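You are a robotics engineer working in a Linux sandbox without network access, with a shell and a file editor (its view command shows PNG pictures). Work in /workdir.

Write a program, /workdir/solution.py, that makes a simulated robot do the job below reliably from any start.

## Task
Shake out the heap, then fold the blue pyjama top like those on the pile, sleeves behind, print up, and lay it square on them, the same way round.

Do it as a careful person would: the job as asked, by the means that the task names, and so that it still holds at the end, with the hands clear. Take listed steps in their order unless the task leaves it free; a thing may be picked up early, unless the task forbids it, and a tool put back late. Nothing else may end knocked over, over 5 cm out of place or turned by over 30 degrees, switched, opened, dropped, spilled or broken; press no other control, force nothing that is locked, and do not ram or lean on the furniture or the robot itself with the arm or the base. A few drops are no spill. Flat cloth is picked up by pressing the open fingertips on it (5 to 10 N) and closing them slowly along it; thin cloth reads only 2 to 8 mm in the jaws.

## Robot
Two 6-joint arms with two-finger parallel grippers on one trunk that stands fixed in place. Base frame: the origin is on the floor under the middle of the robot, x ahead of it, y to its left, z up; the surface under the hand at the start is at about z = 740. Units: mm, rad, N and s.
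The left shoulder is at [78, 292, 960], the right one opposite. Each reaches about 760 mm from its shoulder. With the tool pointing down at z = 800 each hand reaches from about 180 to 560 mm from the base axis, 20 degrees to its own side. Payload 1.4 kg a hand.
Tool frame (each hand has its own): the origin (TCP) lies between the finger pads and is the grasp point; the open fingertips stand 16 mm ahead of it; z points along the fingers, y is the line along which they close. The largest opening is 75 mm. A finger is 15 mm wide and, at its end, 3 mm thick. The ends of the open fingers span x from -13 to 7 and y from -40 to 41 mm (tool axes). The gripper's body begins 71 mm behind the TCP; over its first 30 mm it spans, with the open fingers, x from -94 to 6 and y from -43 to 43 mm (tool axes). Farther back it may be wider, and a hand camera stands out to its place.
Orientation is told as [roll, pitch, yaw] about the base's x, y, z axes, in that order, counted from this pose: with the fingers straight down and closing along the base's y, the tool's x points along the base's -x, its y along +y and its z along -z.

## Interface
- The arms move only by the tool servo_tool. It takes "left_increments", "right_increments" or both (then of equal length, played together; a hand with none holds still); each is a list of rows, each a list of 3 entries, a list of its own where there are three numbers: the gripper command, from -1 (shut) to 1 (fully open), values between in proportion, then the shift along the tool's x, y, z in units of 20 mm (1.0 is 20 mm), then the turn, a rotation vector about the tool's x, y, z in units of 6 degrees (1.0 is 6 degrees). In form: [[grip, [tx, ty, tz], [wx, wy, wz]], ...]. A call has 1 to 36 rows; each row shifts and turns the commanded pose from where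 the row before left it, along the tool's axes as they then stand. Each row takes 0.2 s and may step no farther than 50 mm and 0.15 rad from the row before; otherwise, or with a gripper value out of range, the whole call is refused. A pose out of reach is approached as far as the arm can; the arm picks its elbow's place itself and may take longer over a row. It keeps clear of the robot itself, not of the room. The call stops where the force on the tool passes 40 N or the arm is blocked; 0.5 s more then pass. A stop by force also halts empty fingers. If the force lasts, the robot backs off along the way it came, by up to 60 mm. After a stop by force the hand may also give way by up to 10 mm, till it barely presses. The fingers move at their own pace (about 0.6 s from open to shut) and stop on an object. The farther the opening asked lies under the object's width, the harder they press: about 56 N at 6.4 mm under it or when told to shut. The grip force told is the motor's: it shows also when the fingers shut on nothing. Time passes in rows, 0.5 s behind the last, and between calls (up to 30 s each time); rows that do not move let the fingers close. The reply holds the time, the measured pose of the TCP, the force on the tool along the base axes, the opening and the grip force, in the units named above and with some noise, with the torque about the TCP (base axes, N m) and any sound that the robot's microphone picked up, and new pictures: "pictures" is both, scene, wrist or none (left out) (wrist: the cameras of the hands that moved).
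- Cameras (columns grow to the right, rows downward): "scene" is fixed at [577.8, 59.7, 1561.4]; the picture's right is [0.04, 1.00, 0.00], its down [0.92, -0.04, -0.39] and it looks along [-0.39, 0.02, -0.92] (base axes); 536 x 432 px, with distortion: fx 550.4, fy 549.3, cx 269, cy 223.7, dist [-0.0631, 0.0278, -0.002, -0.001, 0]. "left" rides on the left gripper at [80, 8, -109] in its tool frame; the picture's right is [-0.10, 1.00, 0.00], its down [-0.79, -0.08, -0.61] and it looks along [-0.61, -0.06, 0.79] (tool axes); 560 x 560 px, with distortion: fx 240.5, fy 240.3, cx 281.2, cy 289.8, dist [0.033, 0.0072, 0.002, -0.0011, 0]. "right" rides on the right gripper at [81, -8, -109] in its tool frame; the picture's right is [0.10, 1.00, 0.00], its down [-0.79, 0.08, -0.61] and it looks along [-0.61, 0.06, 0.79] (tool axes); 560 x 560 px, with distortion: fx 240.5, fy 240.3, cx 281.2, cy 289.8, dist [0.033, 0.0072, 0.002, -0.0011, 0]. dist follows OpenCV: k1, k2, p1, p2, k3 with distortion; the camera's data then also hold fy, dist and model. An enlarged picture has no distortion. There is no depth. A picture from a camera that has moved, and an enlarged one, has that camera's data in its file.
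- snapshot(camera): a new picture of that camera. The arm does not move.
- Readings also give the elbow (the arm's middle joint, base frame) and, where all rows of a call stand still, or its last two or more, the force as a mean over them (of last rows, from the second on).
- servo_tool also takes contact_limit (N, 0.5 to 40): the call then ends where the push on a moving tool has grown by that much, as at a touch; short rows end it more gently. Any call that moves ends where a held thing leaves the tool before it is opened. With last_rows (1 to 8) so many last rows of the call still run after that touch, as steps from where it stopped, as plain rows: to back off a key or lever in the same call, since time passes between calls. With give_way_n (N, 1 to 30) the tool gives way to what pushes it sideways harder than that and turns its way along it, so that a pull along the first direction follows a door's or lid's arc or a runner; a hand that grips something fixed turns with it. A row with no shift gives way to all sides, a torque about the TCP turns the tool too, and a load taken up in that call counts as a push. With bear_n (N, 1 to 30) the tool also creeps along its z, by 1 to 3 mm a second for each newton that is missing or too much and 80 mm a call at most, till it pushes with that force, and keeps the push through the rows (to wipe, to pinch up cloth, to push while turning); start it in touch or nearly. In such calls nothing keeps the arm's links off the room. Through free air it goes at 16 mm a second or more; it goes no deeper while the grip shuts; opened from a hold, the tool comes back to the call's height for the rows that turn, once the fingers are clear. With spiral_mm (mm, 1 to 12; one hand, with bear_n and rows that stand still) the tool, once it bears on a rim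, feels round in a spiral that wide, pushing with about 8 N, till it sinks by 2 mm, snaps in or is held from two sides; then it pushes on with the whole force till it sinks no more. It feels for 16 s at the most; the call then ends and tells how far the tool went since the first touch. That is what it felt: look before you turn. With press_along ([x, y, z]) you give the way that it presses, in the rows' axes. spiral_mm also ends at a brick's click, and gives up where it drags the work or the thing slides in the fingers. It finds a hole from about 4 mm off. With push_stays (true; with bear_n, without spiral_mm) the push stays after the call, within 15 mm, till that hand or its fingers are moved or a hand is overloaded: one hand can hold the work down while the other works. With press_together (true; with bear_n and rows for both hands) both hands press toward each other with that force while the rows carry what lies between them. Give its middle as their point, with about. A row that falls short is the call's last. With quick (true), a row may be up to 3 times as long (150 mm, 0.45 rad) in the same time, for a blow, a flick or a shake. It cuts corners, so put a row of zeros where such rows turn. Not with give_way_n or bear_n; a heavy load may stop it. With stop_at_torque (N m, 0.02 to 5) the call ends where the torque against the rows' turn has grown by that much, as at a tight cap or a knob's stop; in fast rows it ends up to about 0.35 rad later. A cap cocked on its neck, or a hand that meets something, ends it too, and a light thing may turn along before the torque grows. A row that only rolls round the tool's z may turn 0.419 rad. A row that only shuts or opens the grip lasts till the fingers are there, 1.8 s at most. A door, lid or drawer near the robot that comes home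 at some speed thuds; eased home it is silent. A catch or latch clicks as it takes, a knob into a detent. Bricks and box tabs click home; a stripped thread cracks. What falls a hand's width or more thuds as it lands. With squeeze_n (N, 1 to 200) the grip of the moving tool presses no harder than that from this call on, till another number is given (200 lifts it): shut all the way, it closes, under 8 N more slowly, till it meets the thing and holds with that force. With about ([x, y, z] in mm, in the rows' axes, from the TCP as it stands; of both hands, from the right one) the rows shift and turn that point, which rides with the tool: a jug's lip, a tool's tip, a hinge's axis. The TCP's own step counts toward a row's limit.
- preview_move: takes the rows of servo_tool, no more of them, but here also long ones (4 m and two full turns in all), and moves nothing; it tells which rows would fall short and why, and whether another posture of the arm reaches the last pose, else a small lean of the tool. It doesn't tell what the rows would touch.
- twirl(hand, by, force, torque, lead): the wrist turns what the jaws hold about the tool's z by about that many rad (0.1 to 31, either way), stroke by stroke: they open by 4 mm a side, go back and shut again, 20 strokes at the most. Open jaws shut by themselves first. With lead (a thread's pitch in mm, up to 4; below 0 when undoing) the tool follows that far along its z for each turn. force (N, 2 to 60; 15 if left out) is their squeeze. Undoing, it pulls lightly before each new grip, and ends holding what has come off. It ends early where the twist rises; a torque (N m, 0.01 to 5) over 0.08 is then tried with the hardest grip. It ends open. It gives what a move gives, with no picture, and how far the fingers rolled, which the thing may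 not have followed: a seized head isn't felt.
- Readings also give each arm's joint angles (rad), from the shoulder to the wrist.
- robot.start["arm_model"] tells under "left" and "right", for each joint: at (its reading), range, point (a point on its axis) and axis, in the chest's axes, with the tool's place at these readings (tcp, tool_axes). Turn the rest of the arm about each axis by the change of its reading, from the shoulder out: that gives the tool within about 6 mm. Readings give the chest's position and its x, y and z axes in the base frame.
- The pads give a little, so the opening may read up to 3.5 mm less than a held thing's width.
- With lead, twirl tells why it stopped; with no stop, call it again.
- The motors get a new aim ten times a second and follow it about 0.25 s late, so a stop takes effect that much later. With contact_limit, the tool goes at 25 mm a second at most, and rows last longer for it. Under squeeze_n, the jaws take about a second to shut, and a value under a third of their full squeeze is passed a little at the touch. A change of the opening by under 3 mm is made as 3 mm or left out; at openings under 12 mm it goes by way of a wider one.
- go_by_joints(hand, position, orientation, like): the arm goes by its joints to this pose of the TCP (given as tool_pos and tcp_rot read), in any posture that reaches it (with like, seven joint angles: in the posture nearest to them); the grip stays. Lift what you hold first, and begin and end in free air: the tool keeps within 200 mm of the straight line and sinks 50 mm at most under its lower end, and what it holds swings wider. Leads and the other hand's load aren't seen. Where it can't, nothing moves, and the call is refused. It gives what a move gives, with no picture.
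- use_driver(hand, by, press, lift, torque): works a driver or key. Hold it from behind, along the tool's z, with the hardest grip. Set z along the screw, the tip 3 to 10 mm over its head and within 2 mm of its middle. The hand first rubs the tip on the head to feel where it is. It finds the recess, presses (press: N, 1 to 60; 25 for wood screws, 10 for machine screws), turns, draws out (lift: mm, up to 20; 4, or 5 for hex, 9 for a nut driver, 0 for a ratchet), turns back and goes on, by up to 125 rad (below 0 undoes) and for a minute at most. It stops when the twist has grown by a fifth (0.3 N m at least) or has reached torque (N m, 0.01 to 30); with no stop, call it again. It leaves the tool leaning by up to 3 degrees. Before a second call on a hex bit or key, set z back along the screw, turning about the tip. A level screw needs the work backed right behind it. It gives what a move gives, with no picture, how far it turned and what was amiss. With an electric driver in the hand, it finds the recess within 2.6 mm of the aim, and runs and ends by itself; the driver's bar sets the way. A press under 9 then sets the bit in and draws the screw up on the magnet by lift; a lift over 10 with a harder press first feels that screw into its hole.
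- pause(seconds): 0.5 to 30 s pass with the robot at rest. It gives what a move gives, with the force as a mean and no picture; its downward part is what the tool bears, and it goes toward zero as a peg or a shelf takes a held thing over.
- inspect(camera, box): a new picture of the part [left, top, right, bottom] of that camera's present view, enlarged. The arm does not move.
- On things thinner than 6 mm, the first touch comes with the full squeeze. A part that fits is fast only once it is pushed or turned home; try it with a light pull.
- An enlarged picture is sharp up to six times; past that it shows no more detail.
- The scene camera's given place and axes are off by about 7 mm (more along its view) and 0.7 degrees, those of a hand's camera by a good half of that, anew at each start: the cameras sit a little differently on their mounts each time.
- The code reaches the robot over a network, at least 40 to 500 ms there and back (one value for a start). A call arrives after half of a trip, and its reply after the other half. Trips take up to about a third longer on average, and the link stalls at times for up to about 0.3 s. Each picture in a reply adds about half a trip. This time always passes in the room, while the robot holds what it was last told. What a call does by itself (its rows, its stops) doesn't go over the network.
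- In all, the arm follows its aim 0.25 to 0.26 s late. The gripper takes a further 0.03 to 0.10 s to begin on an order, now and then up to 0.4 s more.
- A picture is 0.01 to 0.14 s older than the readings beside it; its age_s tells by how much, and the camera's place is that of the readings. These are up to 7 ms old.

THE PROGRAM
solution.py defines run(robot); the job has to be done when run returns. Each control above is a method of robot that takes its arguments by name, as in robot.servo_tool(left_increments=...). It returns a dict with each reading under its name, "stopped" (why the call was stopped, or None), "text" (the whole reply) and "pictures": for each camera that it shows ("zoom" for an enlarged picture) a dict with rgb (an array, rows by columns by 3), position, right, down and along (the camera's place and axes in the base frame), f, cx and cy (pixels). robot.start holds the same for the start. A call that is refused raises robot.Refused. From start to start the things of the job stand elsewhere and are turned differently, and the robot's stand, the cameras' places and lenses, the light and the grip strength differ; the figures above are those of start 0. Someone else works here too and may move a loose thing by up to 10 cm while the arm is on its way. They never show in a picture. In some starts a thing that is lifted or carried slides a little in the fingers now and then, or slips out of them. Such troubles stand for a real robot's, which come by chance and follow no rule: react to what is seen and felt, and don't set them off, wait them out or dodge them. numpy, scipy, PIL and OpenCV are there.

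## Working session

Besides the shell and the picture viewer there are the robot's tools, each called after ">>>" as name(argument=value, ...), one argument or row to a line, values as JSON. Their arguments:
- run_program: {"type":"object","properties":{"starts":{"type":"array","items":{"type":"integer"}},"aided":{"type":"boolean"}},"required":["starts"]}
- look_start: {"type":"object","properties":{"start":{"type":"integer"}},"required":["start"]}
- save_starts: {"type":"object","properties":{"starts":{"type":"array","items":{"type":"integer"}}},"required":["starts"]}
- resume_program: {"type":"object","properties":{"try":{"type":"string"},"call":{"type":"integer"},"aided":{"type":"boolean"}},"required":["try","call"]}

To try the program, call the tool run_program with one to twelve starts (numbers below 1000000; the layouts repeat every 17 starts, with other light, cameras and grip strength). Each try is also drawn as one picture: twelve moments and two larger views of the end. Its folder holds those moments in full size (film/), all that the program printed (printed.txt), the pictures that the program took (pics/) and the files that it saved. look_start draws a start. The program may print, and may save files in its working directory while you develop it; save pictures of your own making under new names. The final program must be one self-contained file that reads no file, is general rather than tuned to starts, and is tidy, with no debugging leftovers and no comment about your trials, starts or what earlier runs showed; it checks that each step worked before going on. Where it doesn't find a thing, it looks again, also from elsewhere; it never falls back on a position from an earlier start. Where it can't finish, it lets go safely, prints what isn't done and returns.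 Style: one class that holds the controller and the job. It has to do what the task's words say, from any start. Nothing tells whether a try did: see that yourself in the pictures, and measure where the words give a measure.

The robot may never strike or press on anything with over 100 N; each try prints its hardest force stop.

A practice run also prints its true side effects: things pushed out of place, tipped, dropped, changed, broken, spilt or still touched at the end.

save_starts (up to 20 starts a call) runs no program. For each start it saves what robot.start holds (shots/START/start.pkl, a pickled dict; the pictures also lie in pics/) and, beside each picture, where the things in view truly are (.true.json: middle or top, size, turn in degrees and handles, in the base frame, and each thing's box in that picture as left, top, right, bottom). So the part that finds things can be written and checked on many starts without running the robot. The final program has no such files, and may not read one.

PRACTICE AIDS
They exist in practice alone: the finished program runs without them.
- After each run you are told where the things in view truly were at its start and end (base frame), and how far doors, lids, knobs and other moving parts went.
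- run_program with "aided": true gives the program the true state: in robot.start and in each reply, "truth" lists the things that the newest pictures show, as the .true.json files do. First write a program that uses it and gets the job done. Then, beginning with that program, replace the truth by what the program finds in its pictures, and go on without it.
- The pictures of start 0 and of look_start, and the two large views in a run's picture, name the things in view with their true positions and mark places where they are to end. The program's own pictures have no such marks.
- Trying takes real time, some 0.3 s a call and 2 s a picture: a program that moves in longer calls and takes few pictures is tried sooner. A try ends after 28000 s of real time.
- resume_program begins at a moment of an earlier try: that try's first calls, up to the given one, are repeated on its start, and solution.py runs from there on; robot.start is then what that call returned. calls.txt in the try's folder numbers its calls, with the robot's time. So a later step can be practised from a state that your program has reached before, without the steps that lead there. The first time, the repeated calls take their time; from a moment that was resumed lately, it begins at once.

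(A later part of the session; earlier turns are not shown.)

```bash
cd /workdir; cat dev/c_eye.py dev/d_map.py dev/e_hand.py
```

```text
    # --------------------------------------------------------------- cameras

    def view_of(self, camera, picture):
        """A picture with its lens and, for a hand's camera, the joints and the camera's seat on the tool."""
        left, _, right = np.linalg.svd(np.array([picture["right"], picture["down"], picture["along"]], float).T)
        view = dict(camera=camera, rgb=self.balanced(camera, picture["rgb"]), position=np.array(picture["position"], float),
                    rotation=left @ right, dist=np.array(picture.get("dist", np.zeros(5)), float),
                    lens=np.array([[picture["f"], 0, picture["cx"]],
                                   [0, picture.get("fy", picture["f"]), picture["cy"]], [0, 0, 1]], float))
        if camera in HANDS:
            position, rotation = self.read_pose(camera)
            view["joints"] = joints_for(camera, (position, rotation))
            view["seat"] = rotation.T @ (view["position"] - position), rotation.T @ view["rotation"]
        view["lines"] = self.find_lines(view)
        return view

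    def balanced(self, camera, rgb):
        """The picture with the pale surroundings of that camera's first picture as grey of value 1."""
        rgb = rgb.astype(np.float32)
        if camera not in self.white:
            value = rgb.mean(axis=2)
            self.white[camera] = np.median(rgb[value > np.percentile(value, 75)], axis=0)
        return rgb / self.white[camera]

    @staticmethod
    def rays(view, pixels):
        """Unit rays through pixels, in the camera's axes."""
        flat = cv2.undistortPoints(np.asarray(pixels, float).reshape(-1, 1, 2), view["lens"], view["dist"])
        rays = np.c_[flat.reshape(-1, 2), np.ones(len(flat))]
        return rays / np.linalg.norm(rays, axis=1)[:, None]

    @staticmethod
    def project(view, points):
        """Pixels at which points appear; far outside the picture for points that the lens doesn't cover."""
        local = (points - view["position"]) @ view["rotation"]
        depth = np.maximum(local[..., 2], 1e-3)
        x, y = local[..., 0] / depth, local[..., 1] / depth
        covered = x * x + y * y < 3.5
        x, y = np.where(covered, x, 2.0), np.where(covered, y, 2.0)
        k1, k2, p1, p2, k3 = view["dist"]
        r2 = x * x + y * y
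        gain = 1 + r2 * (k1 + r2 * (k2 + r2 * k3))
        u = view["lens"][0, 0] * (x * gain + 2 * p1 * x * y + p2 * (r2 + 2 * x * x)) + view["lens"][0, 2]
        v = view["lens"][1, 1] * (y * gain + p1 * (r2 + 2 * y * y) + 2 * p2 * x * y) + view["lens"][1, 2]
        return np.where(covered, u, -99).astype(np.float32), np.where(covered, v, -99).astype(np.float32)

    def find_lines(self, view):
        """Straight edges of the room: the rays to their two ends and their lengths in pixels."""
        rgb = cv2.GaussianBlur(view["rgb"], (0, 0), 0.8)
        grey = rgb.mean(axis=2)
        white = np.percentile(grey, 99)
        stretched = np.clip((grey / white - 0.25) * 340, 0, 255).astype(np.uint8)
        found = cv2.createLineSegmentDetector(0, 0.8, 0.6, 0.6).detect(stretched)[0]
        ends = np.zeros((0, 2, 2)) if found is None else found.reshape(-1, 2, 2)
        other = (rgb.max(axis=2) < 0.3 * white) | (rgb[..., 2] > 1.3 * rgb[..., 0])
        other = cv2.dilate(other.astype(np.uint8), np.ones((9, 9)))
        along = ends[:, :1] + (ends[:, 1:] - ends[:, :1]) * np.linspace(0, 1, 7)[:, None]
        on_other = ndimage.map_coordinates(other, [along[..., 1], along[..., 0]], order=0, mode="nearest")
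        length = np.linalg.norm(ends[:, 0] - ends[:, 1], axis=1)
        keep = (length > 18) & (on_other.mean(axis=1) < 0.5)
        if not keep.any():
            return np.zeros((0, 3)), np.zeros((0, 3)), np.zeros(0)
        return self.rays(view, ends[keep, 0]), self.rays(view, ends[keep, 1]), length[keep]

    @staticmethod
    def line_planes(view):
        """Normals of the planes through the camera and each line, and how far (rad) each may be off."""
        first, second, length = view["lines"]
        normals = np.cross(first, second)
        return normals / np.linalg.norm(normals, axis=1)[:, None], 0.002 + 0.35 / length

    def line_score(self, view, rotations, blur):
        """How well the lines run along the room's axes under each camera-to-room rotation."""
        normals, error = self.line_planes(view)
        off = np.abs(np.einsum("mij,nj->mni", rotations, normals)).min(axis=2)
        return (np.sqrt(view["lines"][2]) * np.exp(-0.5 * (off / np.hypot(error, blur)) ** 2)).sum(axis=1)

    def align(self, view, guess, leeway, blurs):
        """Refines a camera-to-room rotation on the lines; gives it with its information matrix."""
        normals, error = self.line_planes(view)
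        rotation = guess
        for blur in blurs:
            turned = normals @ rotation.T
            axis = np.abs(turned).argmin(axis=1)
            off, spread = turned[np.arange(len(turned)), axis], np.hypot(error, blur)
            weight = 1 / spread ** 2 / (1 + (off / spread / 2) ** 2) ** 2
            slope = np.cross(turned, np.eye(3)[axis])
            information = slope.T @ (slope * weight[:, None]) + np.eye(3) / leeway ** 2
            pull = slope.T @ (weight * off) + to_rotvec(rotation @ guess.T) / leeway ** 2
            rotation = from_rotvec(-np.linalg.solve(information, pull)) @ rotation
        return rotation, information

    def camera_pose(self, view, wrist_error, mount_error):
        position, rotation = pose_for(view["camera"], view["joints"] + wrist_error)
        seat = view["seat"][0] + self.seat_error[view["camera"]]
        return position + rotation @ seat, rotation @ from_rotvec(mount_error) @ view["seat"][1]

    def seat_camera(self, hand, views):
        """Finds where a camera truly sits on its hand from where the open fingertips show in its views."""
        views = [view for view in views if view["camera"] == hand]
        grey = np.max([cv2.GaussianBlur(view["rgb"].mean(axis=2), (0, 0), 0.6) for view in views], axis=0)
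        seat, rotation = views[0]["seat"]
        on_tool = dict(views[0], position=seat, rotation=from_rotvec(self.mount_error[hand]) @ rotation)
        tips = []
        for side in (-1, 1):
            grid = Frame((0, side * OPEN_TIP[1]), 0, (-35, 30), (-18, 18), 0.25)
            patch = cv2.remap(grey, *self.project(on_tool, grid.points(OPEN_TIP[2])), cv2.INTER_LINEAR)
            finger = grid.cells(patch <= (np.percentile(patch, 3) + np.percentile(patch, 80)) / 2)
            tips.append(at_height(grid.xy(*finger[finger[:, 0] > finger[:, 0].max() - 2].mean(axis=0)), OPEN_TIP[2]))
        scale = 2 * OPEN_TIP[1] / np.linalg.norm(tips[1] - tips[0])
        error = OPEN_TIP * (1, 0, 1) - scale * (np.mean(tips, axis=0) - seat) - seat
        if np.linalg.norm(error) < 20:
            self.seat_error[hand] = error

    def calibrate(self, views):
        """Finds the room's yaw and the offsets of the wrist joints from the room's straight lines."""
        views = [view for view in views if view["camera"] in HANDS and len(view["lines"][2]) > 10]
        span = np.radians(np.arange(-7.5, 7.6, 1.5))
        leans = from_rotvec(np.stack(np.meshgrid(span, span, [0.0]), -1).reshape(-1, 3))
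        yaws = np.arange(-45, 45, 1.5)
        tries = np.array([turn(2, -yaw) for yaw in yaws])[:, None] @ leans
        scores = [self.line_score(view, tries.reshape(-1, 3, 3) @ view["rotation"], 0.012).reshape(len(yaws), -1)
                  for view in views]
        yaw = yaws[np.argmax(ndimage.gaussian_filter1d(sum(score.max(axis=1) for score in scores), 1, mode="wrap"))]
        tries = (np.array([turn(2, -yaw - step) for step in np.arange(-6, 6.1, 1.5)])[:, None] @ leans).reshape(-1, 3, 3)
        measured = []
        for view in views:
            guesses = tries @ view["rotation"]
            best = np.argsort(-self.line_score(view, guesses, 0.012))[:6]
            fits = [self.align(view, guess, 0.07, (0.02, 0.012, 0.008, 0.004, 0.002, 0, 0)) for guess in guesses[best]]
            rotation, information = max(fits, key=lambda fit: self.line_score(view, fit[0][None], 0.002)[0])
            spread = np.linalg.inv(information) + np.eye(3) * np.radians(0.25) ** 2
            measured.append((view, rotation, np.linalg.cholesky(np.linalg.inv(spread)).T))

        def unpack(values, hand):
            own = values[1 + 6 * HANDS.index(hand):][:6]
            return np.r_[0, 0, 0, own[:3]], own[3:]

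        def misfit(values):
            parts = [values[1:] / np.radians([3, 3, 3, 0.4, 0.4, 0.4] * 2)]
            for view, rotation, weight in measured:
                modelled = turn(2, -values[0]) @ self.camera_pose(view, *unpack(values, view["camera"]))[1]
                off = weight @ to_rotvec(rotation @ modelled.T)
                parts.append(off / (1 + off @ off / 9) ** 0.4)
            return np.concatenate(parts)

        fit = least_squares(misfit, np.r_[yaw, np.zeros(12)], x_scale=np.r_[1, np.full(12, 0.02)])
        self.room_yaw = fit.x[0]
        for hand in HANDS:
            self.wrist_error[hand], self.mount_error[hand] = unpack(fit.x, hand)
            self.seat_camera(hand, views)

    def locate(self, view):
        """Gives a view its true place and axes."""
        to_room = turn(2, -self.room_yaw)
        if view["camera"] in HANDS:
            hand = view["camera"]
            _, rotation = self.camera_pose(view, self.wrist_error[hand], self.mount_error[hand])
            refined = to_room.T @ self.align(view, to_room @ rotation, 0.007, (0.015, 0.008, 0.004, 0.002, 0))[0]
            sag = to_rotvec(refined @ rotation.T)[:2] @ unit(np.degrees(view["joints"][0]) + 90)
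            wrist_error = self.wrist_error[hand] + [0, 0, 0, sag, 0, 0]
            view["position"] = self.camera_pose(view, wrist_error, self.mount_error[hand])[0]
            view["rotation"] = refined
        return view
    @staticmethod
    def colours(view):
        """Masks of a picture, by name: the blue top, the pile, its top garment, the print's moon and the robot's parts."""
        def filled(mask):
            return ndimage.binary_fill_holes(cv2.morphologyEx(mask.astype(np.uint8), cv2.MORPH_CLOSE, np.ones((3, 3))))

        if "masks" not in view:
            rgb = cv2.GaussianBlur(view["rgb"], (0, 0), 0.7)
            red, green, blue = rgb.transpose(2, 0, 1)
            ground = (blue > 1.45 * red + 0.015) & (blue > 1.15 * green)
            coloured = rgb.max(axis=2) > 1.5 * rgb.min(axis=2) + 0.03
            top, moon = filled(ground), (red > 1.4 * blue + 0.02) & (green > 0.75 * red) & (green < red)
            dark = ~top & ~coloured & (rgb.max(axis=2) < 0.4)
            dark = cv2.dilate(cv2.morphologyEx(dark.astype(np.uint8), cv2.MORPH_OPEN, np.ones((4, 4))), np.ones((7, 7))) > 0
            enclosed = cv2.morphologyEx((ground | dark).astype(np.uint8), cv2.MORPH_CLOSE, np.ones((21, 21))) > 0
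            view["masks"] = dict(top=top, pile=filled(coloured | ground), upper=filled(red > 1.9 * blue + 0.02) & ~top, moon=moon,
                                 print=moon | enclosed & (red > 0.75 * blue) & ~dark, clear=~dark)
        return view["masks"]

    def on_grid(self, view, grid, z, *names):
        """Which cells of a grid at height z a view shows, and which of them lie in the named masks."""
        masks, (u, v) = self.colours(view), self.project(view, grid.points(z))
        return [cv2.remap(masks["clear"].astype(np.uint8), u, v, cv2.INTER_NEAREST) > 0] + [
            cv2.remap(masks[name].astype(np.float32), u, v, cv2.INTER_LINEAR, borderMode=cv2.BORDER_REPLICATE) > 0.5
            for name in names]

    def outline_shift(self, view, outline, point, spread):
        """How far an outline lies off near a point in a close view, and how well it then fits."""
        grid, mask, z, _ = outline
        patch = Frame(point, 0, *[(-2 * spread, 2 * spread)] * 2, 1.0)
        seen, blue = self.on_grid(view, patch, z, "top")
        wider = Frame(point, 0, *[(-2 * spread - 24, 2 * spread + 24)] * 2, 1.0)
        cells = (grid.st(wider.points(z)) - (grid.s[0], grid.t[0])) / grid.cell
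        known = ndimage.map_coordinates(mask.astype(np.float32), cells.transpose(2, 0, 1), order=1)
        weight = seen * np.exp(-np.add.outer(patch.s ** 2, patch.t ** 2) / (2 * spread ** 2))
        if weight.sum() < 300:
            return np.zeros(2), 1.0
        match = cv2.matchTemplate(2 * known - 1, (weight * (2 * blue - 1) / weight.sum()).astype(np.float32), cv2.TM_CCORR)
        shifts = np.stack(np.meshgrid(*[np.arange(24, -25, -1.0)] * 2, indexing="ij"), axis=-1)
        best = np.unravel_index(np.argmax(match - 3.3e-3 / spread * (shifts ** 2).sum(axis=2)), match.shape)
        return shifts[best], float(match[best])

    def patches(self, views, grid, heights, name):
        """The patches of a grid that lie in a mask at each height and in each view that shows them, largest first."""
        inside, outside = np.zeros(grid.shape, bool), np.zeros(grid.shape, bool)
        for view, z in itertools.product(views, heights):
            seen, within = self.on_grid(view, grid, z, name)
            inside |= seen & within
            outside |= seen & ~within
        labels = ndimage.label(ndimage.binary_opening(inside & ~outside))[0]
        order = np.argsort(-np.bincount(labels.ravel())[1:])[:6]
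        return [ndimage.binary_fill_holes(labels == index + 1) for index in order]

    def silhouette(self, views, grid, z):
        """The cells of a grid at height z that the blue top covers."""
        return (self.patches(views, grid, [z], "top") + [np.zeros(grid.shape, bool)])[0]

    def match(self, view, name, heights, pattern, guess, shift, twist):
        """How well a pattern fits a mask at all of some heights near a guessed frame, and the frame where it fits best."""
        half = len(pattern) // 2
        grid = guess.grid(*[(-shift - 2 * half, shift + 2 * half + 1)] * 2)
        seen, inside = np.all([self.on_grid(view, grid, z, name) for z in heights], axis=0)
        picture = cv2.GaussianBlur((seen * (2.0 * inside - 1)).astype(np.float32), (0, 0), 0.8)
        turned = (cv2.warpAffine(pattern, cv2.getRotationMatrix2D((half, half), angle, 1), pattern.shape)
                  for angle in range(-twist, twist + 1, 2))
        fits = np.array([cv2.matchTemplate(picture, weights, cv2.TM_CCORR) for weights in turned])
        peak = np.maximum(fits - fits.max() + 0.06, 0)
        labels = ndimage.label(peak)[0]
        angle, s, t = ndimage.center_of_mass(peak * (labels == labels.flat[fits.argmax()]))
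        return fits.max(), guess.moved(grid.cell * s - shift, grid.cell * t - shift, 2 * angle - twist)

    def print_frame(self, view, guess, z, shift=120, twist=30):
        """The garment's frame near a guess, from its print at height z, or None if the view doesn't show enough of it."""
        score, frame = self.match(view, "print", [z], print_pattern(), guess.moved(*MOON), shift, twist)
        return frame.moved(*-MOON) if score > 0.2 else None

    def pictures_from(self, poses):
        self.travel(poses, pictures="wrist")
        return [self.locate(self.view_of(hand, self.reply["pictures"][hand])) for hand in poses]

    def look(self, centre, back=260.0, height=1110.0):
        """The views of both hands' cameras from where they overlook a place."""
        radii = {hand: np.clip(np.linalg.norm(centre - ARM_BASE[hand][:2]) - back, 200, 420) for hand in HANDS}
        return self.pictures_from({hand: radial_pose(hand, radii[hand], azimuth(hand, centre), height, 27) for hand in HANDS})

    def look_down(self, centre, hand="right", height=1120.0):
        """The view of one hand's camera from as nearly above a place as its arm gets."""
        radius, outward = np.linalg.norm(centre - ARM_BASE[hand][:2]), azimuth(hand, centre)
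        for back in range(20, 600, 20):
            rotation = attitude(outward, np.degrees(np.arctan2(back, height - PILE_Z)) - 14)
            pose = at_height(centre - back * unit(outward), height) - rotation @ CAMERA, rotation
            if back > radius - 250 or self.strains({hand: pose})[0].max() < 4:
                return self.pictures_from({hand: pose})[0]
        raise Unfinished("a place is too far away to be seen")


    # ---------------------------------------------------------------- grasps

    def grasps_at(self, points, closing, twist=15.0, reversal=0.0, leans=UPRIGHT):
        """Poses with level fingertips at points that close about along a bearing, or None.

        reversal is what it costs a hand to point its y axis against the bearing.
        """
        choices = []
        for hand, point in points.items():
            outward = azimuth(hand, point)
            off = wrap(closing - 90 - outward, 180)
            offs = [off] + ([off - np.sign(off) * 180] if abs(off) > 55 else [])
            choices.append([(attitude(outward + off, 5 + leans[hand]), attitude(outward + off / 2, 20)) for off in offs])
        options = [self.arranged(points, *({hand: own[part] for hand, own in zip(points, choice)} for part in (0, 1)),
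                                 twist=twist, level=0.04, pile=self.pile, rises=(0, 50))
                   for choice in itertools.product(*choices)]
        cost, poses = min(options, key=lambda option: option[0] + reversal * sum(
            rotation[:2, 1] @ unit(closing) < 0 for _, rotation in option[1].values()))
        return poses if np.isfinite(cost) else None

    def ways_through(self, stations, turned=0.0, heading=None, twist=15.0, grasps=None, leans=UPRIGHT):
        """Poses through stations ({hand: fingertip point}, tilt) for hands that turn their load by so many degrees.

        The turn counts from the grasps, or from the present poses. The fingers tilt toward the heading, or away from the
        arm's base, and lean about their closing line.
        """
        last = {hand: self.aim(hand)[1] for hand in stations[0][0]}
        closings = {hand: bearing((grasps[hand][1] if grasps else last[hand])[:, 1]) + turned for hand in last}
        ways = {hand: [] for hand in last}
        for points, tilt in stations:
            toward = {hand: azimuth(hand, point) if heading is None else heading for hand, point in points.items()}
            wishes = {hand: attitude(toward[hand], tilt, closings[hand] - 90 - toward[hand]) @ turn(1, -leans[hand]) for hand in points}
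            for hand, pose in self.fitted(points, wishes, last, twist).items():
                ways[hand].append(pose)
                last[hand] = pose[1]
        return ways

    def close_view(self, hand):
        view = self.view_of(hand, self.reply["pictures"][hand])
        view["position"], view["rotation"] = self.camera_pose(view, self.wrist_error[hand], self.mount_error[hand])
        return view

    def corrections(self, grasps, outline, spread, by_print):
        """From hands above their grasps: by how much each has to shift to meet the outline as planned.

        Along the bearing by_print, each goes by where its own camera saw the print.
        """
        shifts = {}
        for hand in grasps:
            view, point = self.close_view(hand), tips_of(grasps[hand])
            shift, match = self.outline_shift(view, outline, point, spread)
            if match < 0.55:
                raise Setback("the top no longer lies as it was seen")
            slant = (point - view["position"])[:2] / (view["position"][2] - point[2])
            shifts[hand] = shift - slant * (slant @ shift) / (slant @ slant + 0.5) if match > 0.8 else np.zeros(2)
            if by_print is not None:
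                shifts[hand] += unit(by_print) * (unit(by_print) @ (self.print_offsets.get(hand, 0) - shifts[hand]))
            self.note("shift", hand, shift, shifts[hand], round(match, 2))
        return shifts

    def press_and_close(self, grasps, opening, force):
        """Lowers the open fingertips on cloth, presses, and closes them along it."""
        if not self.move({hand: (position + at_height(-16 * rotation[:2, 2], 22), rotation)
                          for hand, (position, rotation) in grasps.items()}, step=30, settle=2):
            return
        paths, gives = {}, {hand: give(hand, pose) for hand, pose in grasps.items()}
        for hand in grasps:
            position, rotation = self.aim(hand)
            aim = position + at_height(0.7 * np.clip(position - self.pose(hand)[0], -12, 12), -22)
            paths[hand] = [(aim - UP * share * min(8 * gives[hand], 12), rotation, opening) for share in (-0.3, 0.5, 1, 1)]
        if not self.play(paths):
            return
        for hand in grasps:
            position, rotation = self.aim(hand)
            aim = at_height(position, self.pose(hand)[0][2] - np.clip(force * gives[hand], 6, 30))
            paths[hand] = [(aim, rotation, opening * share) for share in (1, 1, 0)]
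        self.play(paths)

    def pinch(self, grasps, outline, opening, hover=70.0, force=7.0, spread=22, by_print=None):
        """Pinches up cloth with each hand, after a close look at it; a hand that misses tries again, wider and harder."""
        if grasps is None:
            raise Setback("the top cannot be reached as it lies")
        missing = grasps
        for attempt in range(3):
            for hand in missing:
                self.opening[hand] = opening + 8 * attempt
            if self.travel({hand: raised(pose, hover) for hand, pose in missing.items()}, pictures="wrist"):
                if attempt == 0:
                    shifts = self.corrections(grasps, outline, spread, by_print)
                    missing = grasps = {hand: (pose[0] + at_height(shifts[hand], 0), pose[1]) for hand, pose in grasps.items()}
                self.press_and_close(missing, opening + 8 * attempt, force + 1.5 * attempt)
            missing = {hand: pose for hand, pose in missing.items() if not self.holds(hand)}
            if not missing:
                return grasps
            self.note("missed", list(missing))
            self.jaws(missing, opening)
        raise Setback("a pinch finds no cloth")

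    def carry(self, ways, **options):
        """Moves hands that hold cloth, and checks that they still do; after a stop they go on from the nearest pose."""
        ways = {hand: way if isinstance(way, list) else [way] for hand, way in ways.items()}
        for _ in range(3):
            self.regain(ways)
            done = self.move(ways, **options)
            if not all(self.holds(hand) for hand in ways):
                raise Setback("the cloth slipped out of a hand")
            if done:
                return
            nearest = np.argmin(sum(np.linalg.norm([pose[0] - self.pose(hand)[0] for pose in way], axis=1) for hand, way in ways.items()))
            ways, options = {hand: way[nearest:] for hand, way in ways.items()}, dict(options, step=20)
        raise Setback("an arm was stopped")

    def hands_apart(self):
        return np.linalg.norm(np.subtract(*(tips_of(self.pose(hand)) for hand in HANDS))[:2])

    def let_go(self, hands=HANDS, opening=26.0, rise=70.0):
        self.jaws(hands, opening)
        self.move(self.ways_through([({hand: tips_of(self.aim(hand)) + UP * rise for hand in hands}, 10)], twist=40))

    def shake(self, stroke, times):
        aims = {hand: self.aim(hand) for hand in HANDS}
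        self.play({hand: [(position - UP * share * stroke, rotation, 0.0) for share in [1, 0] * times]
                   for hand, (position, rotation) in aims.items()}, quick=True)

    @staticmethod
    def abreast(frame, stations, width, floor=TABLE_Z):
        """Stations of both hands side by side, from (s, height over the floor, tilt) in a frame."""
        return [({hand: at_height(frame.xy(s, side * width / 2), floor + height) for hand, side in zip(HANDS, (1, -1))}, tilt)
                for s, height, tilt in stations]

    def pair(self, frame, stations, width, toe_in, spins=(0, 0)):
        """Poses of both hands abreast that lean along a frame's heading, turned toward each other by toe_in."""
        return {hand: [self.eased(hand, on_tips(points[hand], attitude(frame.heading - side * toe_in, tilt, spin)))
                       for points, tilt in self.abreast(frame, stations, width)]
                for hand, side, spin in zip(HANDS, (1, -1), spins)}
```

```bash
cd /workdir; cat dev/f_room.py dev/g_pile.py
```

```text
    # ------------------------------------------------------------------ room

    def survey(self):
        """Calibrates the cameras, and finds the heap, the pile and the table; gives the heap's outline."""
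        views = [self.view_of(hand, self.reply["pictures"][hand]) for hand in HANDS]
        for left, right in SURVEY:
            self.travel({"left": radial_pose("left", *left), "right": radial_pose("right", *right)}, pictures="wrist")
            views += [self.view_of(hand, self.reply["pictures"][hand]) for hand in HANDS]
        self.calibrate(views)
        views = [self.locate(view) for view in views]
        self.home = self.pile = self.see_pile(Frame(next(self.search(views, "upper", PILE_Z, ["right"])), 0))
        outline = self.find_top(views[2:])
        self.find_table(views, np.array([self.home.origin, self.cells_of(outline).mean(axis=0)]))
        return outline

    def search(self, views, name, z, hands):
        """Gives the middles of a mask's patches within reach of hands: first those in views, then looking round."""
        grid = Frame((0, 0), 0, (-400, 900), (-1150, 1000), 5.0)
        near = np.any([np.linalg.norm(grid.points(z) - ARM_BASE[hand], axis=2) < 850 for hand in hands], axis=0)
        for left, right in ((0, -95), (45, -50), (-30, 0), (None, None)):
            for patch in self.patches(views, grid, [z], name):
                if 6000 < patch.sum() * grid.cell ** 2 < 160000 and near[patch].mean() > 0.7:
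                    yield grid.cells(patch).mean(axis=0)
            if left is not None:
                views = self.pictures_from({"left": radial_pose("left", 240, left, 1130, 18),
                                            "right": radial_pose("right", 240, right, 1130, 12)})
        raise Unfinished("the %s is not to be seen" % ("blue top" if name == "top" else "pile"))

    def find_top(self, views, z=TABLE_Z + 4):
        """The outline of the blue top; looks again until the views show all of it."""
        for back in (260, 340, 180):
            grid = Frame(next(self.search(views, "top", z, HANDS)), 0)
            mask = self.silhouette(views, grid, z)
            seen = np.any([self.on_grid(view, grid, z)[0] for view in views], axis=0)
            if mask.any() and seen[ndimage.binary_dilation(mask, iterations=3)].mean() > 0.995:
                break
            views = self.look(grid.origin, back)
        return Outline(grid, mask, z, views)

    @staticmethod
    def cells_of(outline):
        return outline.grid.xy(*outline.grid.cells(outline.mask).T)

    def pile_in(self, view, frame, covered):
        """The pile's frame (toward the collars) near a guessed one, or None if a view doesn't show enough of it."""
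        name, heights, half = (("pile", (TABLE_Z + 10, PILE_Z + 18), (110, 92)) if covered else
                               ("upper", (PILE_Z - 12, PILE_Z - 2), (104, 85)))
        for shift, twist in ((120, 44 if covered else 90), (20, 16)):
            score, frame = self.match(view, name, heights, box_pattern(half), frame, shift, twist)
        grid = frame.grid((-100, 100), (-80, 80))
        moon = grid.cells(self.on_grid(view, grid, heights[1], "moon")[1])
        self.note("pile score", round(float(score), 2), len(moon))
        if score < 0.55 or len(moon) < 100:
            return None
        frame = frame.moved(0, 0, 180 * (moon[:, 0].mean() > 0))
        return Frame(frame.origin, wrap(frame.heading))

    def see_pile(self, guess, covered=False, hand="right"):
        """The pile's frame, seen from above; looks again, and then round the table, if it isn't near a guess."""
        view = self.look_down(guess.origin, hand)
        others = self.search([view], "top" if covered else "upper", PILE_Z, [hand])
        while not (found := self.pile_in(view, guess, covered)):
            guess = Frame(next(others), guess.heading)
            view = self.look_down(guess.origin, hand)
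        return found

    def find_table(self, views, things):
        """Finds the table's edges as the nearest sharp lines along the room's axes beyond things that lie on it."""
        ends = []
        for view in views:
            rays = np.stack(view["lines"][:2], axis=1) @ view["rotation"].T
            rays = rays[(rays[..., 2] < -0.2).all(axis=1) & (view["lines"][2] > 30)]
            points = view["position"] - rays / rays[..., 2:] * (view["position"][2] - TABLE_Z)
            shares = np.linspace(0.1, 0.9, 9)[:, None]
            u, v = self.project(view, points[:, :1] * shares + points[:, 1:] * (1 - shares))
            step = cv2.morphologyEx(cv2.GaussianBlur(view["rgb"].mean(axis=2), (0, 0), 1), cv2.MORPH_GRADIENT, np.ones((5, 5)))
            ends.append(points[np.median(ndimage.map_coordinates(step, [v, u], order=1), axis=1) > 0.05, :, :2])
        ends = np.concatenate(ends)
        ends = ends[np.linalg.norm(ends[:, :, None] - things, axis=3).max(axis=1).min(axis=1) > 260]
        self.table = []
        for heading in self.room_yaw + np.arange(4) * 90:
            outward, along = Frame((0, 0), heading).st(ends).transpose(2, 1, 0)
            inside = Frame((0, 0), heading).st(things)
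            keep = (np.ptp(outward, axis=0) < 0.05 * np.ptp(along, axis=0)) & (outward[0] > inside[:, 0].max() + 90)
            lengths = np.ptp(np.clip(along, inside[:, 1].min() - 130, inside[:, 1].max() + 130), axis=0)[keep]
            offsets = outward.mean(axis=0)[keep]
            edges = offsets[(np.abs(offsets[:, None] - offsets) < 12) @ lengths > 250]
            self.table.append((unit(heading), np.median(edges[edges < edges.min() + 20]) if len(edges) else inside[:, 0].max() + 150))

    def on_table(self, xy):
        """How far points lie inside the table's edges."""
        return np.min([edge - xy @ outward for outward, edge in self.table], axis=0)

    def off_walls(self, xy):
        """How far points lie from the table's edges that face away from the robot; a wall may stand there."""
        return np.min([edge - xy @ outward for outward, edge in self.table if edge > 0], axis=0)

    @staticmethod
    def off_pile(xy, origin, heading):
        """How far points lie outside a pile at a place."""
        along, across = ((np.abs(((xy - origin) * unit(heading + turned)).sum(axis=-1))) for turned in (0, 90))
        return np.maximum(along - PILE_HALF[0], across - PILE_HALF[1])

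    def places(self, usual, most_twist, cloth, reaches, avoid=None):
        """Places near the usual one (x, y, heading) for a step, best first: costs, origins, headings and cloth points.

        cloth lists points (s, t) on both sides, with the most that each may overhang the table; they stay off the pile
        to avoid. reaches gives, for each hand, points (s, t) with their easy and utmost distance from its base, and
        their easy and least distance from the box to keep out of.
        """
        x, y, twist = np.mgrid[-144:205:12, -384:385:12, -30:31:5].reshape(3, -1)
        origins = np.c_[x, y] + usual[:2]
        headings = usual[2] + twist + np.mean([azimuth(hand, origins) - azimuth(hand, usual[:2]) for hand in HANDS], axis=0)

        def placed(s, t):
            return origins + s[..., None] * unit(headings) + t[..., None] * unit(headings + 90)

        s, t, overhang = np.array([(s, side * t, overhang) for s, t, overhang in cloth for side in (1, -1)]).T[..., None]
        cloth = placed(s, t)
        costs = (np.hypot(x, y) / 100) ** 2 + (twist / 12) ** 2 + hardship(twist, 0, most_twist)
        costs += hardship(self.on_table(cloth), np.maximum(35 - overhang, 10), -overhang).sum(axis=0)
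        if avoid:
            costs += hardship(self.off_pile(cloth, avoid.origin, avoid.heading), 45, 10).sum(axis=0)
        for hand, points in reaches.items():
            s, t, *limits = np.array(points).T[..., None]
            costs += (hardship(np.linalg.norm(placed(s, t) - ARM_BASE[hand][:2], axis=2), *limits[:2])
                      + hardship(off_box(placed(s, t), KEEP_OUT), *limits[2:])).sum(axis=0)
        best = np.argsort(costs)[:2000]
        return costs[best], origins[best], headings[best], cloth[:, best]

    def plan_layout(self):
        """Chooses where the top is spread, where it is folded in half, and where the pile takes it."""
        reaches = {hand: [(160, side * 250, 710, 750, 30, 0), (-155, side * 250, 640, 660, 60, 15), (120, side * 135, 630, 660, 30, 0),
                          (215, side * 135, 735, 765, 30, 0), (-188, side * 135, 640, 660, 45, 5)]
                   for hand, side in zip(HANDS, (1, -1))}
        cloth = [(-190, 155, 40), (-110, 215, 80), (0, 150, -15), (70, 200, 70), (125, 150, 0), (200, 55, 30)]
        _, origins, headings, _ = self.places((500, -10, 0), 60, cloth, reaches, self.home)
        self.spread_at = Frame(origins[0], headings[0]).moved(-500, 0)
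        reaches = {"left": [(-104, 140, 630, 660, 45, 10), (176, 140, 730, 765, 60, 30), (-92, -86, 590, 640, 80, 30)],
                   "right": [(-104, -140, 630, 660, 90, 20), (176, -140, 730, 765, 60, 30), (68, -86, 545, 610, 80, 30)]}
        cloth = [(-114, 160, 80), (-50, 190, 100), (10, 200, 100), (60, 160, 60), (90, 110, 10), (114, 55, 10), (114, 0, 10), (-105, 90, 10)]
        costs, origins, headings, cloth = self.places((530, 126, -55), 35, cloth, reaches, self.home)
        reaches = {"left": [(-80, -80, 630, 740, 90, 30), (-80, 140, 750, 800, 30, 0)],
                   "right": [(75, -80, 620, 650, 75, 30), (0, 0, 550, 600, 110, 70)]}
        pile_costs, piles, pile_headings, _ = self.places((480, -210, -60), 15, [(*PILE_HALF, 40), (*-PILE_HALF, 40)], reaches)
        pile_costs = pile_costs + 0.7 * self.push_costs((480, -210, -60))(np.c_[piles, pile_headings][None])[0]
        clear = [self.off_pile(points[:, None], piles, pile_headings).min(axis=0) for points in cloth[4:14].transpose(1, 0, 2)]
        costs = costs[:, None] + pile_costs + hardship(np.array(clear, np.float32), 45, 5)
        half, pile = np.unravel_index(costs.argmin(), costs.shape)
        self.halve_at = Frame(origins[half], headings[half]).moved(-114, 0)
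        self.pile_at = Frame(piles[pile], pile_headings[pile])
        self.note("costs", round(costs.min()), half, pile)

    # ------------------------------------------------------------------ pile

    def draw_pile(self, pile, goal):
        """Presses the right hand's open fingertips on the pile and slides it round the arm's base toward a frame."""
        base = ARM_BASE["right"][:2]
        first, last = pile.origin - base, goal.origin - base
        swing = wrap(bearing(last) - bearing(first))
        grip = pile.st(pile.origin - np.clip(np.linalg.norm(first) - 520, 0, 85) * unit(bearing(first)))
        twist = swing + np.clip(wrap(goal.heading - pile.heading - swing), -125, 125) * (0.6 if np.linalg.norm(first) > 650 else 1)
        # The pile turns along only while it slides, so a short way goes by a detour.
        way, detour = [], np.clip(40 + 1.5 * abs(twist) - np.linalg.norm(last - first) / 2, 0, 70)
        for share in np.linspace(0, 1, int(np.linalg.norm(last - first) / 70 + abs(twist) / 40 + detour / 30) + 2):
            radius = np.linalg.norm(first) * (1 - share) + np.linalg.norm(last) * share
            radius += (max(radius - detour, 370) - radius) * np.sin(np.pi * share)
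            frame = Frame(base + radius * unit(bearing(first) + swing * share), pile.heading + twist * share)
            heading = bearing(first) + (swing - twist) * (0.1 if np.linalg.norm(first) > 650 else 0.3) + twist * share
            cost, poses = self.arranged({"right": at_height(frame.xy(*grip), PILE_Z)}, {"right": attitude(heading, 0)},
                                        {"right": way[-1][1] if way else attitude(heading, 20)}, twist=3, level=0.02)
            if np.isinf(cost):
                break
            way.append(poses["right"])
        if len(way) < 2:
            raise Unfinished("the pile is out of reach")
        self.opening["right"] = 75.0
        if not self.travel({"right": raised(way[0], 50)}):
            return
        self.move({"right": raised(way[0], 5)}, step=25, settle=1)
        lag = np.clip(self.pose("right")[0][2] - way[0][0][2] - 5, -8, 8)
        # A firm press keeps the garments together; it eases at the end, where the arm has to catch up with its command.
        for force in (DRAW_FORCE, DRAW_FORCE / 2):
            pressed = [raised(pose, -lag - min(force * give("right", pose), DRAW_DEPTHS[pose is way[-1]])) for pose in way]
            if self.follow({"right": pressed[:1]}, step=12, settle=1):
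                start = self.pose("right")[0]
                if self.follow({"right": pressed[1:]}, step=20, settle=1):
                    short = at_height((way[-1][0] - way[0][0]) - (self.pose("right")[0] - start), 0)
                    self.follow({"right": [(pressed[-1][0] + short, way[-1][1])]}, step=20, settle=1)
                break
        position, rotation = self.pose("right")
        self.follow({"right": [(at_height(position, self.aim("right")[0][2] + 10), rotation), (position + UP * 70, rotation)]}, step=30)

    def fetch_pile(self):
        """Slides the pile to where both hands reach it."""
        self.park("left")
        seen = self.see_pile(self.pile)
        self.home, self.pile, self.pile_away = seen if self.pile is self.home else self.home, seen, True
        for leeway in (1.0, 1.0, 1.0, 1.3, 1.6):
            self.draw_pile(self.pile, self.pile_at)
            self.pile = self.see_pile(self.pile_at)
            off, turned = self.pile_at.offset_of(self.pile)
            if off < 40 * leeway and turned < 20 * leeway:
                return
        raise Unfinished("the pile does not come within reach of both hands")

    def pushes(self, states, kinds):
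        """For piles (x, y, heading) and pushes on a side (offsets along it, slants, lengths): the piles after them,
        the fingertips' first and last places, the mean bearings into the side, and what they cost each hand.
        """
        side, offset, slant, length = (part.ravel() for part in np.meshgrid(np.arange(4), *kinds))
        normal = states[0, 2] + 90 * side
        depth, half = PILE_HALF[side % 2] - 1, PILE_HALF[1 - side % 2]
        along, turned = offset * half, np.zeros(len(side))
        first = states[:, None, :2] - depth[:, None] * unit(normal) + along[:, None] * unit(normal + 90)
        last = first + length[:, None] * unit(normal + slant)
        # The pile swings out ahead of the fingertips against the table's friction, and they slip a little along its side.
        for _ in range(12):
            inward, sideways = unit(slant - turned).T * length / 12
            swing = -(along * inward + depth * sideways * PUSH_GRIP) / (PILE_GYRATION ** 2 + along ** 2 + depth ** 2 * PUSH_GRIP)
            along, turned = along + (1 - PUSH_GRIP) * (sideways + swing * depth), turned + np.degrees(swing)
        middle = last + depth[:, None] * unit(normal + turned) - along[:, None] * unit(normal + turned + 90)
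        fits = (np.abs(slant - turned) < 36) & (np.abs(turned) < 42) & (np.abs(along) < 0.8 * half)
        fits = fits & (self.on_table(middle) > np.minimum(75, self.on_table(states[:, None, :2]) + 1))
        fits = {hand: fits.copy() for hand in HANDS}
        for hand, point in itertools.product(HANDS, (first - 40 * unit(normal), last)):
            radial = point - ARM_BASE[hand][:2]
            radius = np.linalg.norm(radial, axis=2)
            outward = (radial * unit(normal)).sum(axis=2) / radius
            fits[hand] &= (radius < np.minimum(588 + 135 * outward, 650)) & (radius > 220 + 30 * outward)
            fits[hand] &= (off_box(point - 30 * unit(normal), KEEP_OUT) > 12) & (self.on_table(point) > 10)
            for back in (0, 120):
                fits[hand] &= self.off_walls(point - back * unit(normal) + 45 * radial / radius[..., None]) > 55
        efforts = {hand: np.where(fits[hand], PUSH_EFFORT[hand], np.float32("inf")) for hand in HANDS}
        return np.dstack([middle, states[:, 2:] + turned]), first, last, normal + turned / 2, efforts

    def misplacement(self, states):
        """How bad it is to leave piles (x, y, heading) as they lie, in pushes."""
        off = np.linalg.norm(states[..., :2] - self.home.origin, axis=-1)
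        return np.minimum((off / 12) ** 2 + (wrap(states[..., 2] - self.home.heading) / 8) ** 2, 60)

    def push_costs(self, near):
        """A function that tells for piles (x, y, heading) near one about how many pushes it takes to bring them home."""
        home = np.array([*self.home.origin, self.home.heading])
        here = np.array([*near[:2], home[2] + wrap(near[2] - home[2])])
        cell, border = np.array([20.0, 20.0, 7.5]), np.array([8, 8, 5])
        low = np.floor(np.minimum(here - home, 0) / cell) - border
        shape = (np.ceil(np.maximum(here - home, 0) / cell) + border - low + 1).astype(int)
        states = home + (np.moveaxis(np.indices(shape), 0, -1) + low) * cell

        def indices(states):
            return np.moveaxis(np.dstack([states[..., :2] - home[:2], wrap(states[..., 2] - home[2])]) / cell - low, -1, 0)

        targets = []
        for layer in states.transpose(2, 0, 1, 3):
            outcomes, *_, efforts = self.pushes(layer.reshape(-1, 3), ([-0.65, -0.35, 0, 0.35, 0.65], [-18, 0, 18], [40, 90, 160]))
            cells = np.ravel_multi_index(indices(outcomes).round().astype(int), shape, mode="clip").astype(np.int32)
            targets.append((cells, np.minimum(*efforts.values())))
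        staying = costs = self.misplacement(states)
        for _ in range(12):
            likely = ndimage.gaussian_filter(costs, (0.55, 0.55, 0.75), mode="constant", cval=60.0)
            moving = np.stack([(effort + likely.ravel()[cells]).min(axis=1) for cells, effort in targets], axis=1)
            costs = np.minimum(staying, moving.reshape(shape))
        return lambda states: np.minimum(self.misplacement(states) + 0.5,
                                         ndimage.map_coordinates(likely, indices(states), order=1, cval=60.0))

    def push_way(self, hand, first, last, normal):
        """Poses for a push with the shut fingers, whose front stands nearly upright, or None."""
        poses, count = [], int(np.linalg.norm(last - first) / 32) + 2
        spin = azimuth(hand, first) - normal
        first, last = np.array([first, last]) + PUSH_SHORT * unit(azimuth(hand, (first + last) / 2))
        for point in [first - 40 * unit(normal), first - 20 * unit(normal), *np.linspace(first, last, count)]:
            wish = attitude(normal, PUSH_LEAN + (FINGER_SLANTS @ unit(spin)).max(), spin)
            cost, found = self.arranged({hand: at_height(point, PUSH_Z)}, {hand: wish},
                                        {hand: poses[-1][1] if poses else wish}, twist=30, lean=8, rises=(0,) if poses else (0, 90))
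            pose = found[hand]
            edges = np.c_[np.tan(np.radians(FINGER_SLANTS)), np.ones(4)] @ pose[1].T
            centres = spheres(hand, pose, joints_for(hand, pose))[:, :2]
            if (np.isinf(cost) or (edges[:, :2] @ unit(normal) / edges[:, 2]).max() > 0.06
                    or (self.off_walls(centres) - SPHERE_RADIUS).min() < -12
                    or poses and np.linalg.norm(to_rotvec(poses[-1][1].T @ pose[1])) > 0.3):
                return None
            poses.append(pose)
            spin = bearing(pose[1][:, 1]) - 90 - normal
        return poses

    def push_pile(self, hand, way):
        """Moves the shut fingertips along a way just over the table, each joint led by what its friction holds back."""
        if hand == "left":
            self.park("right")
        self.opening[hand] = 0.0
        before = joints_for(hand, raised(way[0], 90))
        done = self.travel({hand: raised(way[0], 90)})
        legs = [pose for start, end in zip(way, way[1:])
                for pose in self.between(hand, start, end, max(round(np.linalg.norm(end[0] - start[0]) / PUSH_LEG), 1), False)]
        lead, lag, heights = np.zeros(6), np.zeros(3), []
        for index, pose in enumerate(way[:1] + legs + way[-1:]):
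            joints = joints_for(hand, pose)
            lead, before = np.clip(lead + 6 * (joints - before), -JOINT_LAG, JOINT_LAG), joints
            position, rotation = pose_for(hand, joints + PUSH_LEAD * lead - JOINT_SAG)
            if not (done and self.follow({hand: [(position - lag, rotation)]}, step=24)):
                break
            off = self.pose(hand)[0] - pose[0]
            # What friction holds back on the way down is let go as soon as the hand moves sideways.
            gain = 1.0 if off[2] < 0 else PUSH_GAIN if index else 0.0
            lag = np.clip(lag + off * (0.3, 0.3, gain), -16, (16, 16, 11))
            heights.append(round(off[2]))
        self.note("heights", heights)
        self.last_push = [tips_of(way[0]), tips_of(way[2]), tips_of(way[-1]), tips_of(self.pose(hand)), way[-1][1]]
        position, rotation = self.pose(hand)
        self.move({hand: [(position + (way[0][0] - way[2][0]) * 0.6 + UP * rise, rotation) for rise in (15, 100)]}, step=30)
        self.opening[hand] = 75.0
        if hand == "left":
            self.park("left")

    def next_push(self, pile, futile):
        """The best push for the pile, as a hand, its way and the frame that it leads to; None if none is worth it.

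        futile lists the places where pushes began that led nowhere.
        """
        state = np.array([[*pile.origin, pile.heading]])
        staying = self.misplacement(state)[0]
        outcomes, firsts, lasts, normals, efforts = self.pushes(
            state, (np.linspace(-0.65, 0.65, 11), np.linspace(-20, 20, 9), [20, 30] * int(staying < 15) + [40, 60, 90, 125, 160]))
        fresh = np.all([np.linalg.norm(firsts[0] - point, axis=1) > 45 for point in futile], axis=0)
        values, choices = np.where(fresh, self.pushes_home(outcomes)[0], np.inf), []
        for hand in HANDS:
            own = values + efforts[hand][0]
            best = own.reshape(44, -1).argmin(axis=1) + np.arange(0, len(own), len(own) // 44)
            choices += [(own[index], hand, index) for index in best if own[index] < staying]
        for _, hand, index in sorted(choices):
            if way := self.push_way(hand, firsts[0, index], lasts[0, index], normals[index]):
                return hand, way, Frame(outcomes[0, index], outcomes[0, index, 2])
        return None

    def return_pile(self, covered):
        """Pushes the pile back to where it lay."""
        self.park("left")
        self.pushes_home = self.push_costs([*self.pile.origin, self.pile.heading])
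        # A top that overhangs the pile makes it seem shifted, by as much wherever it lies.
        seen, futile = self.see_pile(self.pile, covered), []
        seeming = np.clip([*seen.st(self.pile.origin), wrap(self.pile.heading - seen.heading)], (-20, -20, -5), (20, 20, 5))
        self.pile = seen.moved(*seeming)
        for _ in range(20):
            self.note("pile at", self.pile.origin, round(self.pile.heading), "off", self.home.st(self.pile.origin), round(wrap(self.pile.heading - self.home.heading)))
            push = self.next_push(self.pile, futile)
            if push is None:
                break
            hand, way, expected = push
            self.note("push to", hand, expected.origin, round(expected.heading))
            self.push_pile(hand, way)
            before, self.pile = self.pile, self.see_pile(expected, covered).moved(*seeming)
            futile = futile + [tips_of(way[2])[:2]] if np.dot(before.offset_of(self.pile), (1, 2)) < 12 else []
        self.pile_away = False
        off, turned = self.home.offset_of(self.pile)
        if off > 40 or turned > 24:
            raise Unfinished("the pile is %d mm and %d degrees from where it lay" % (off, turned))
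```

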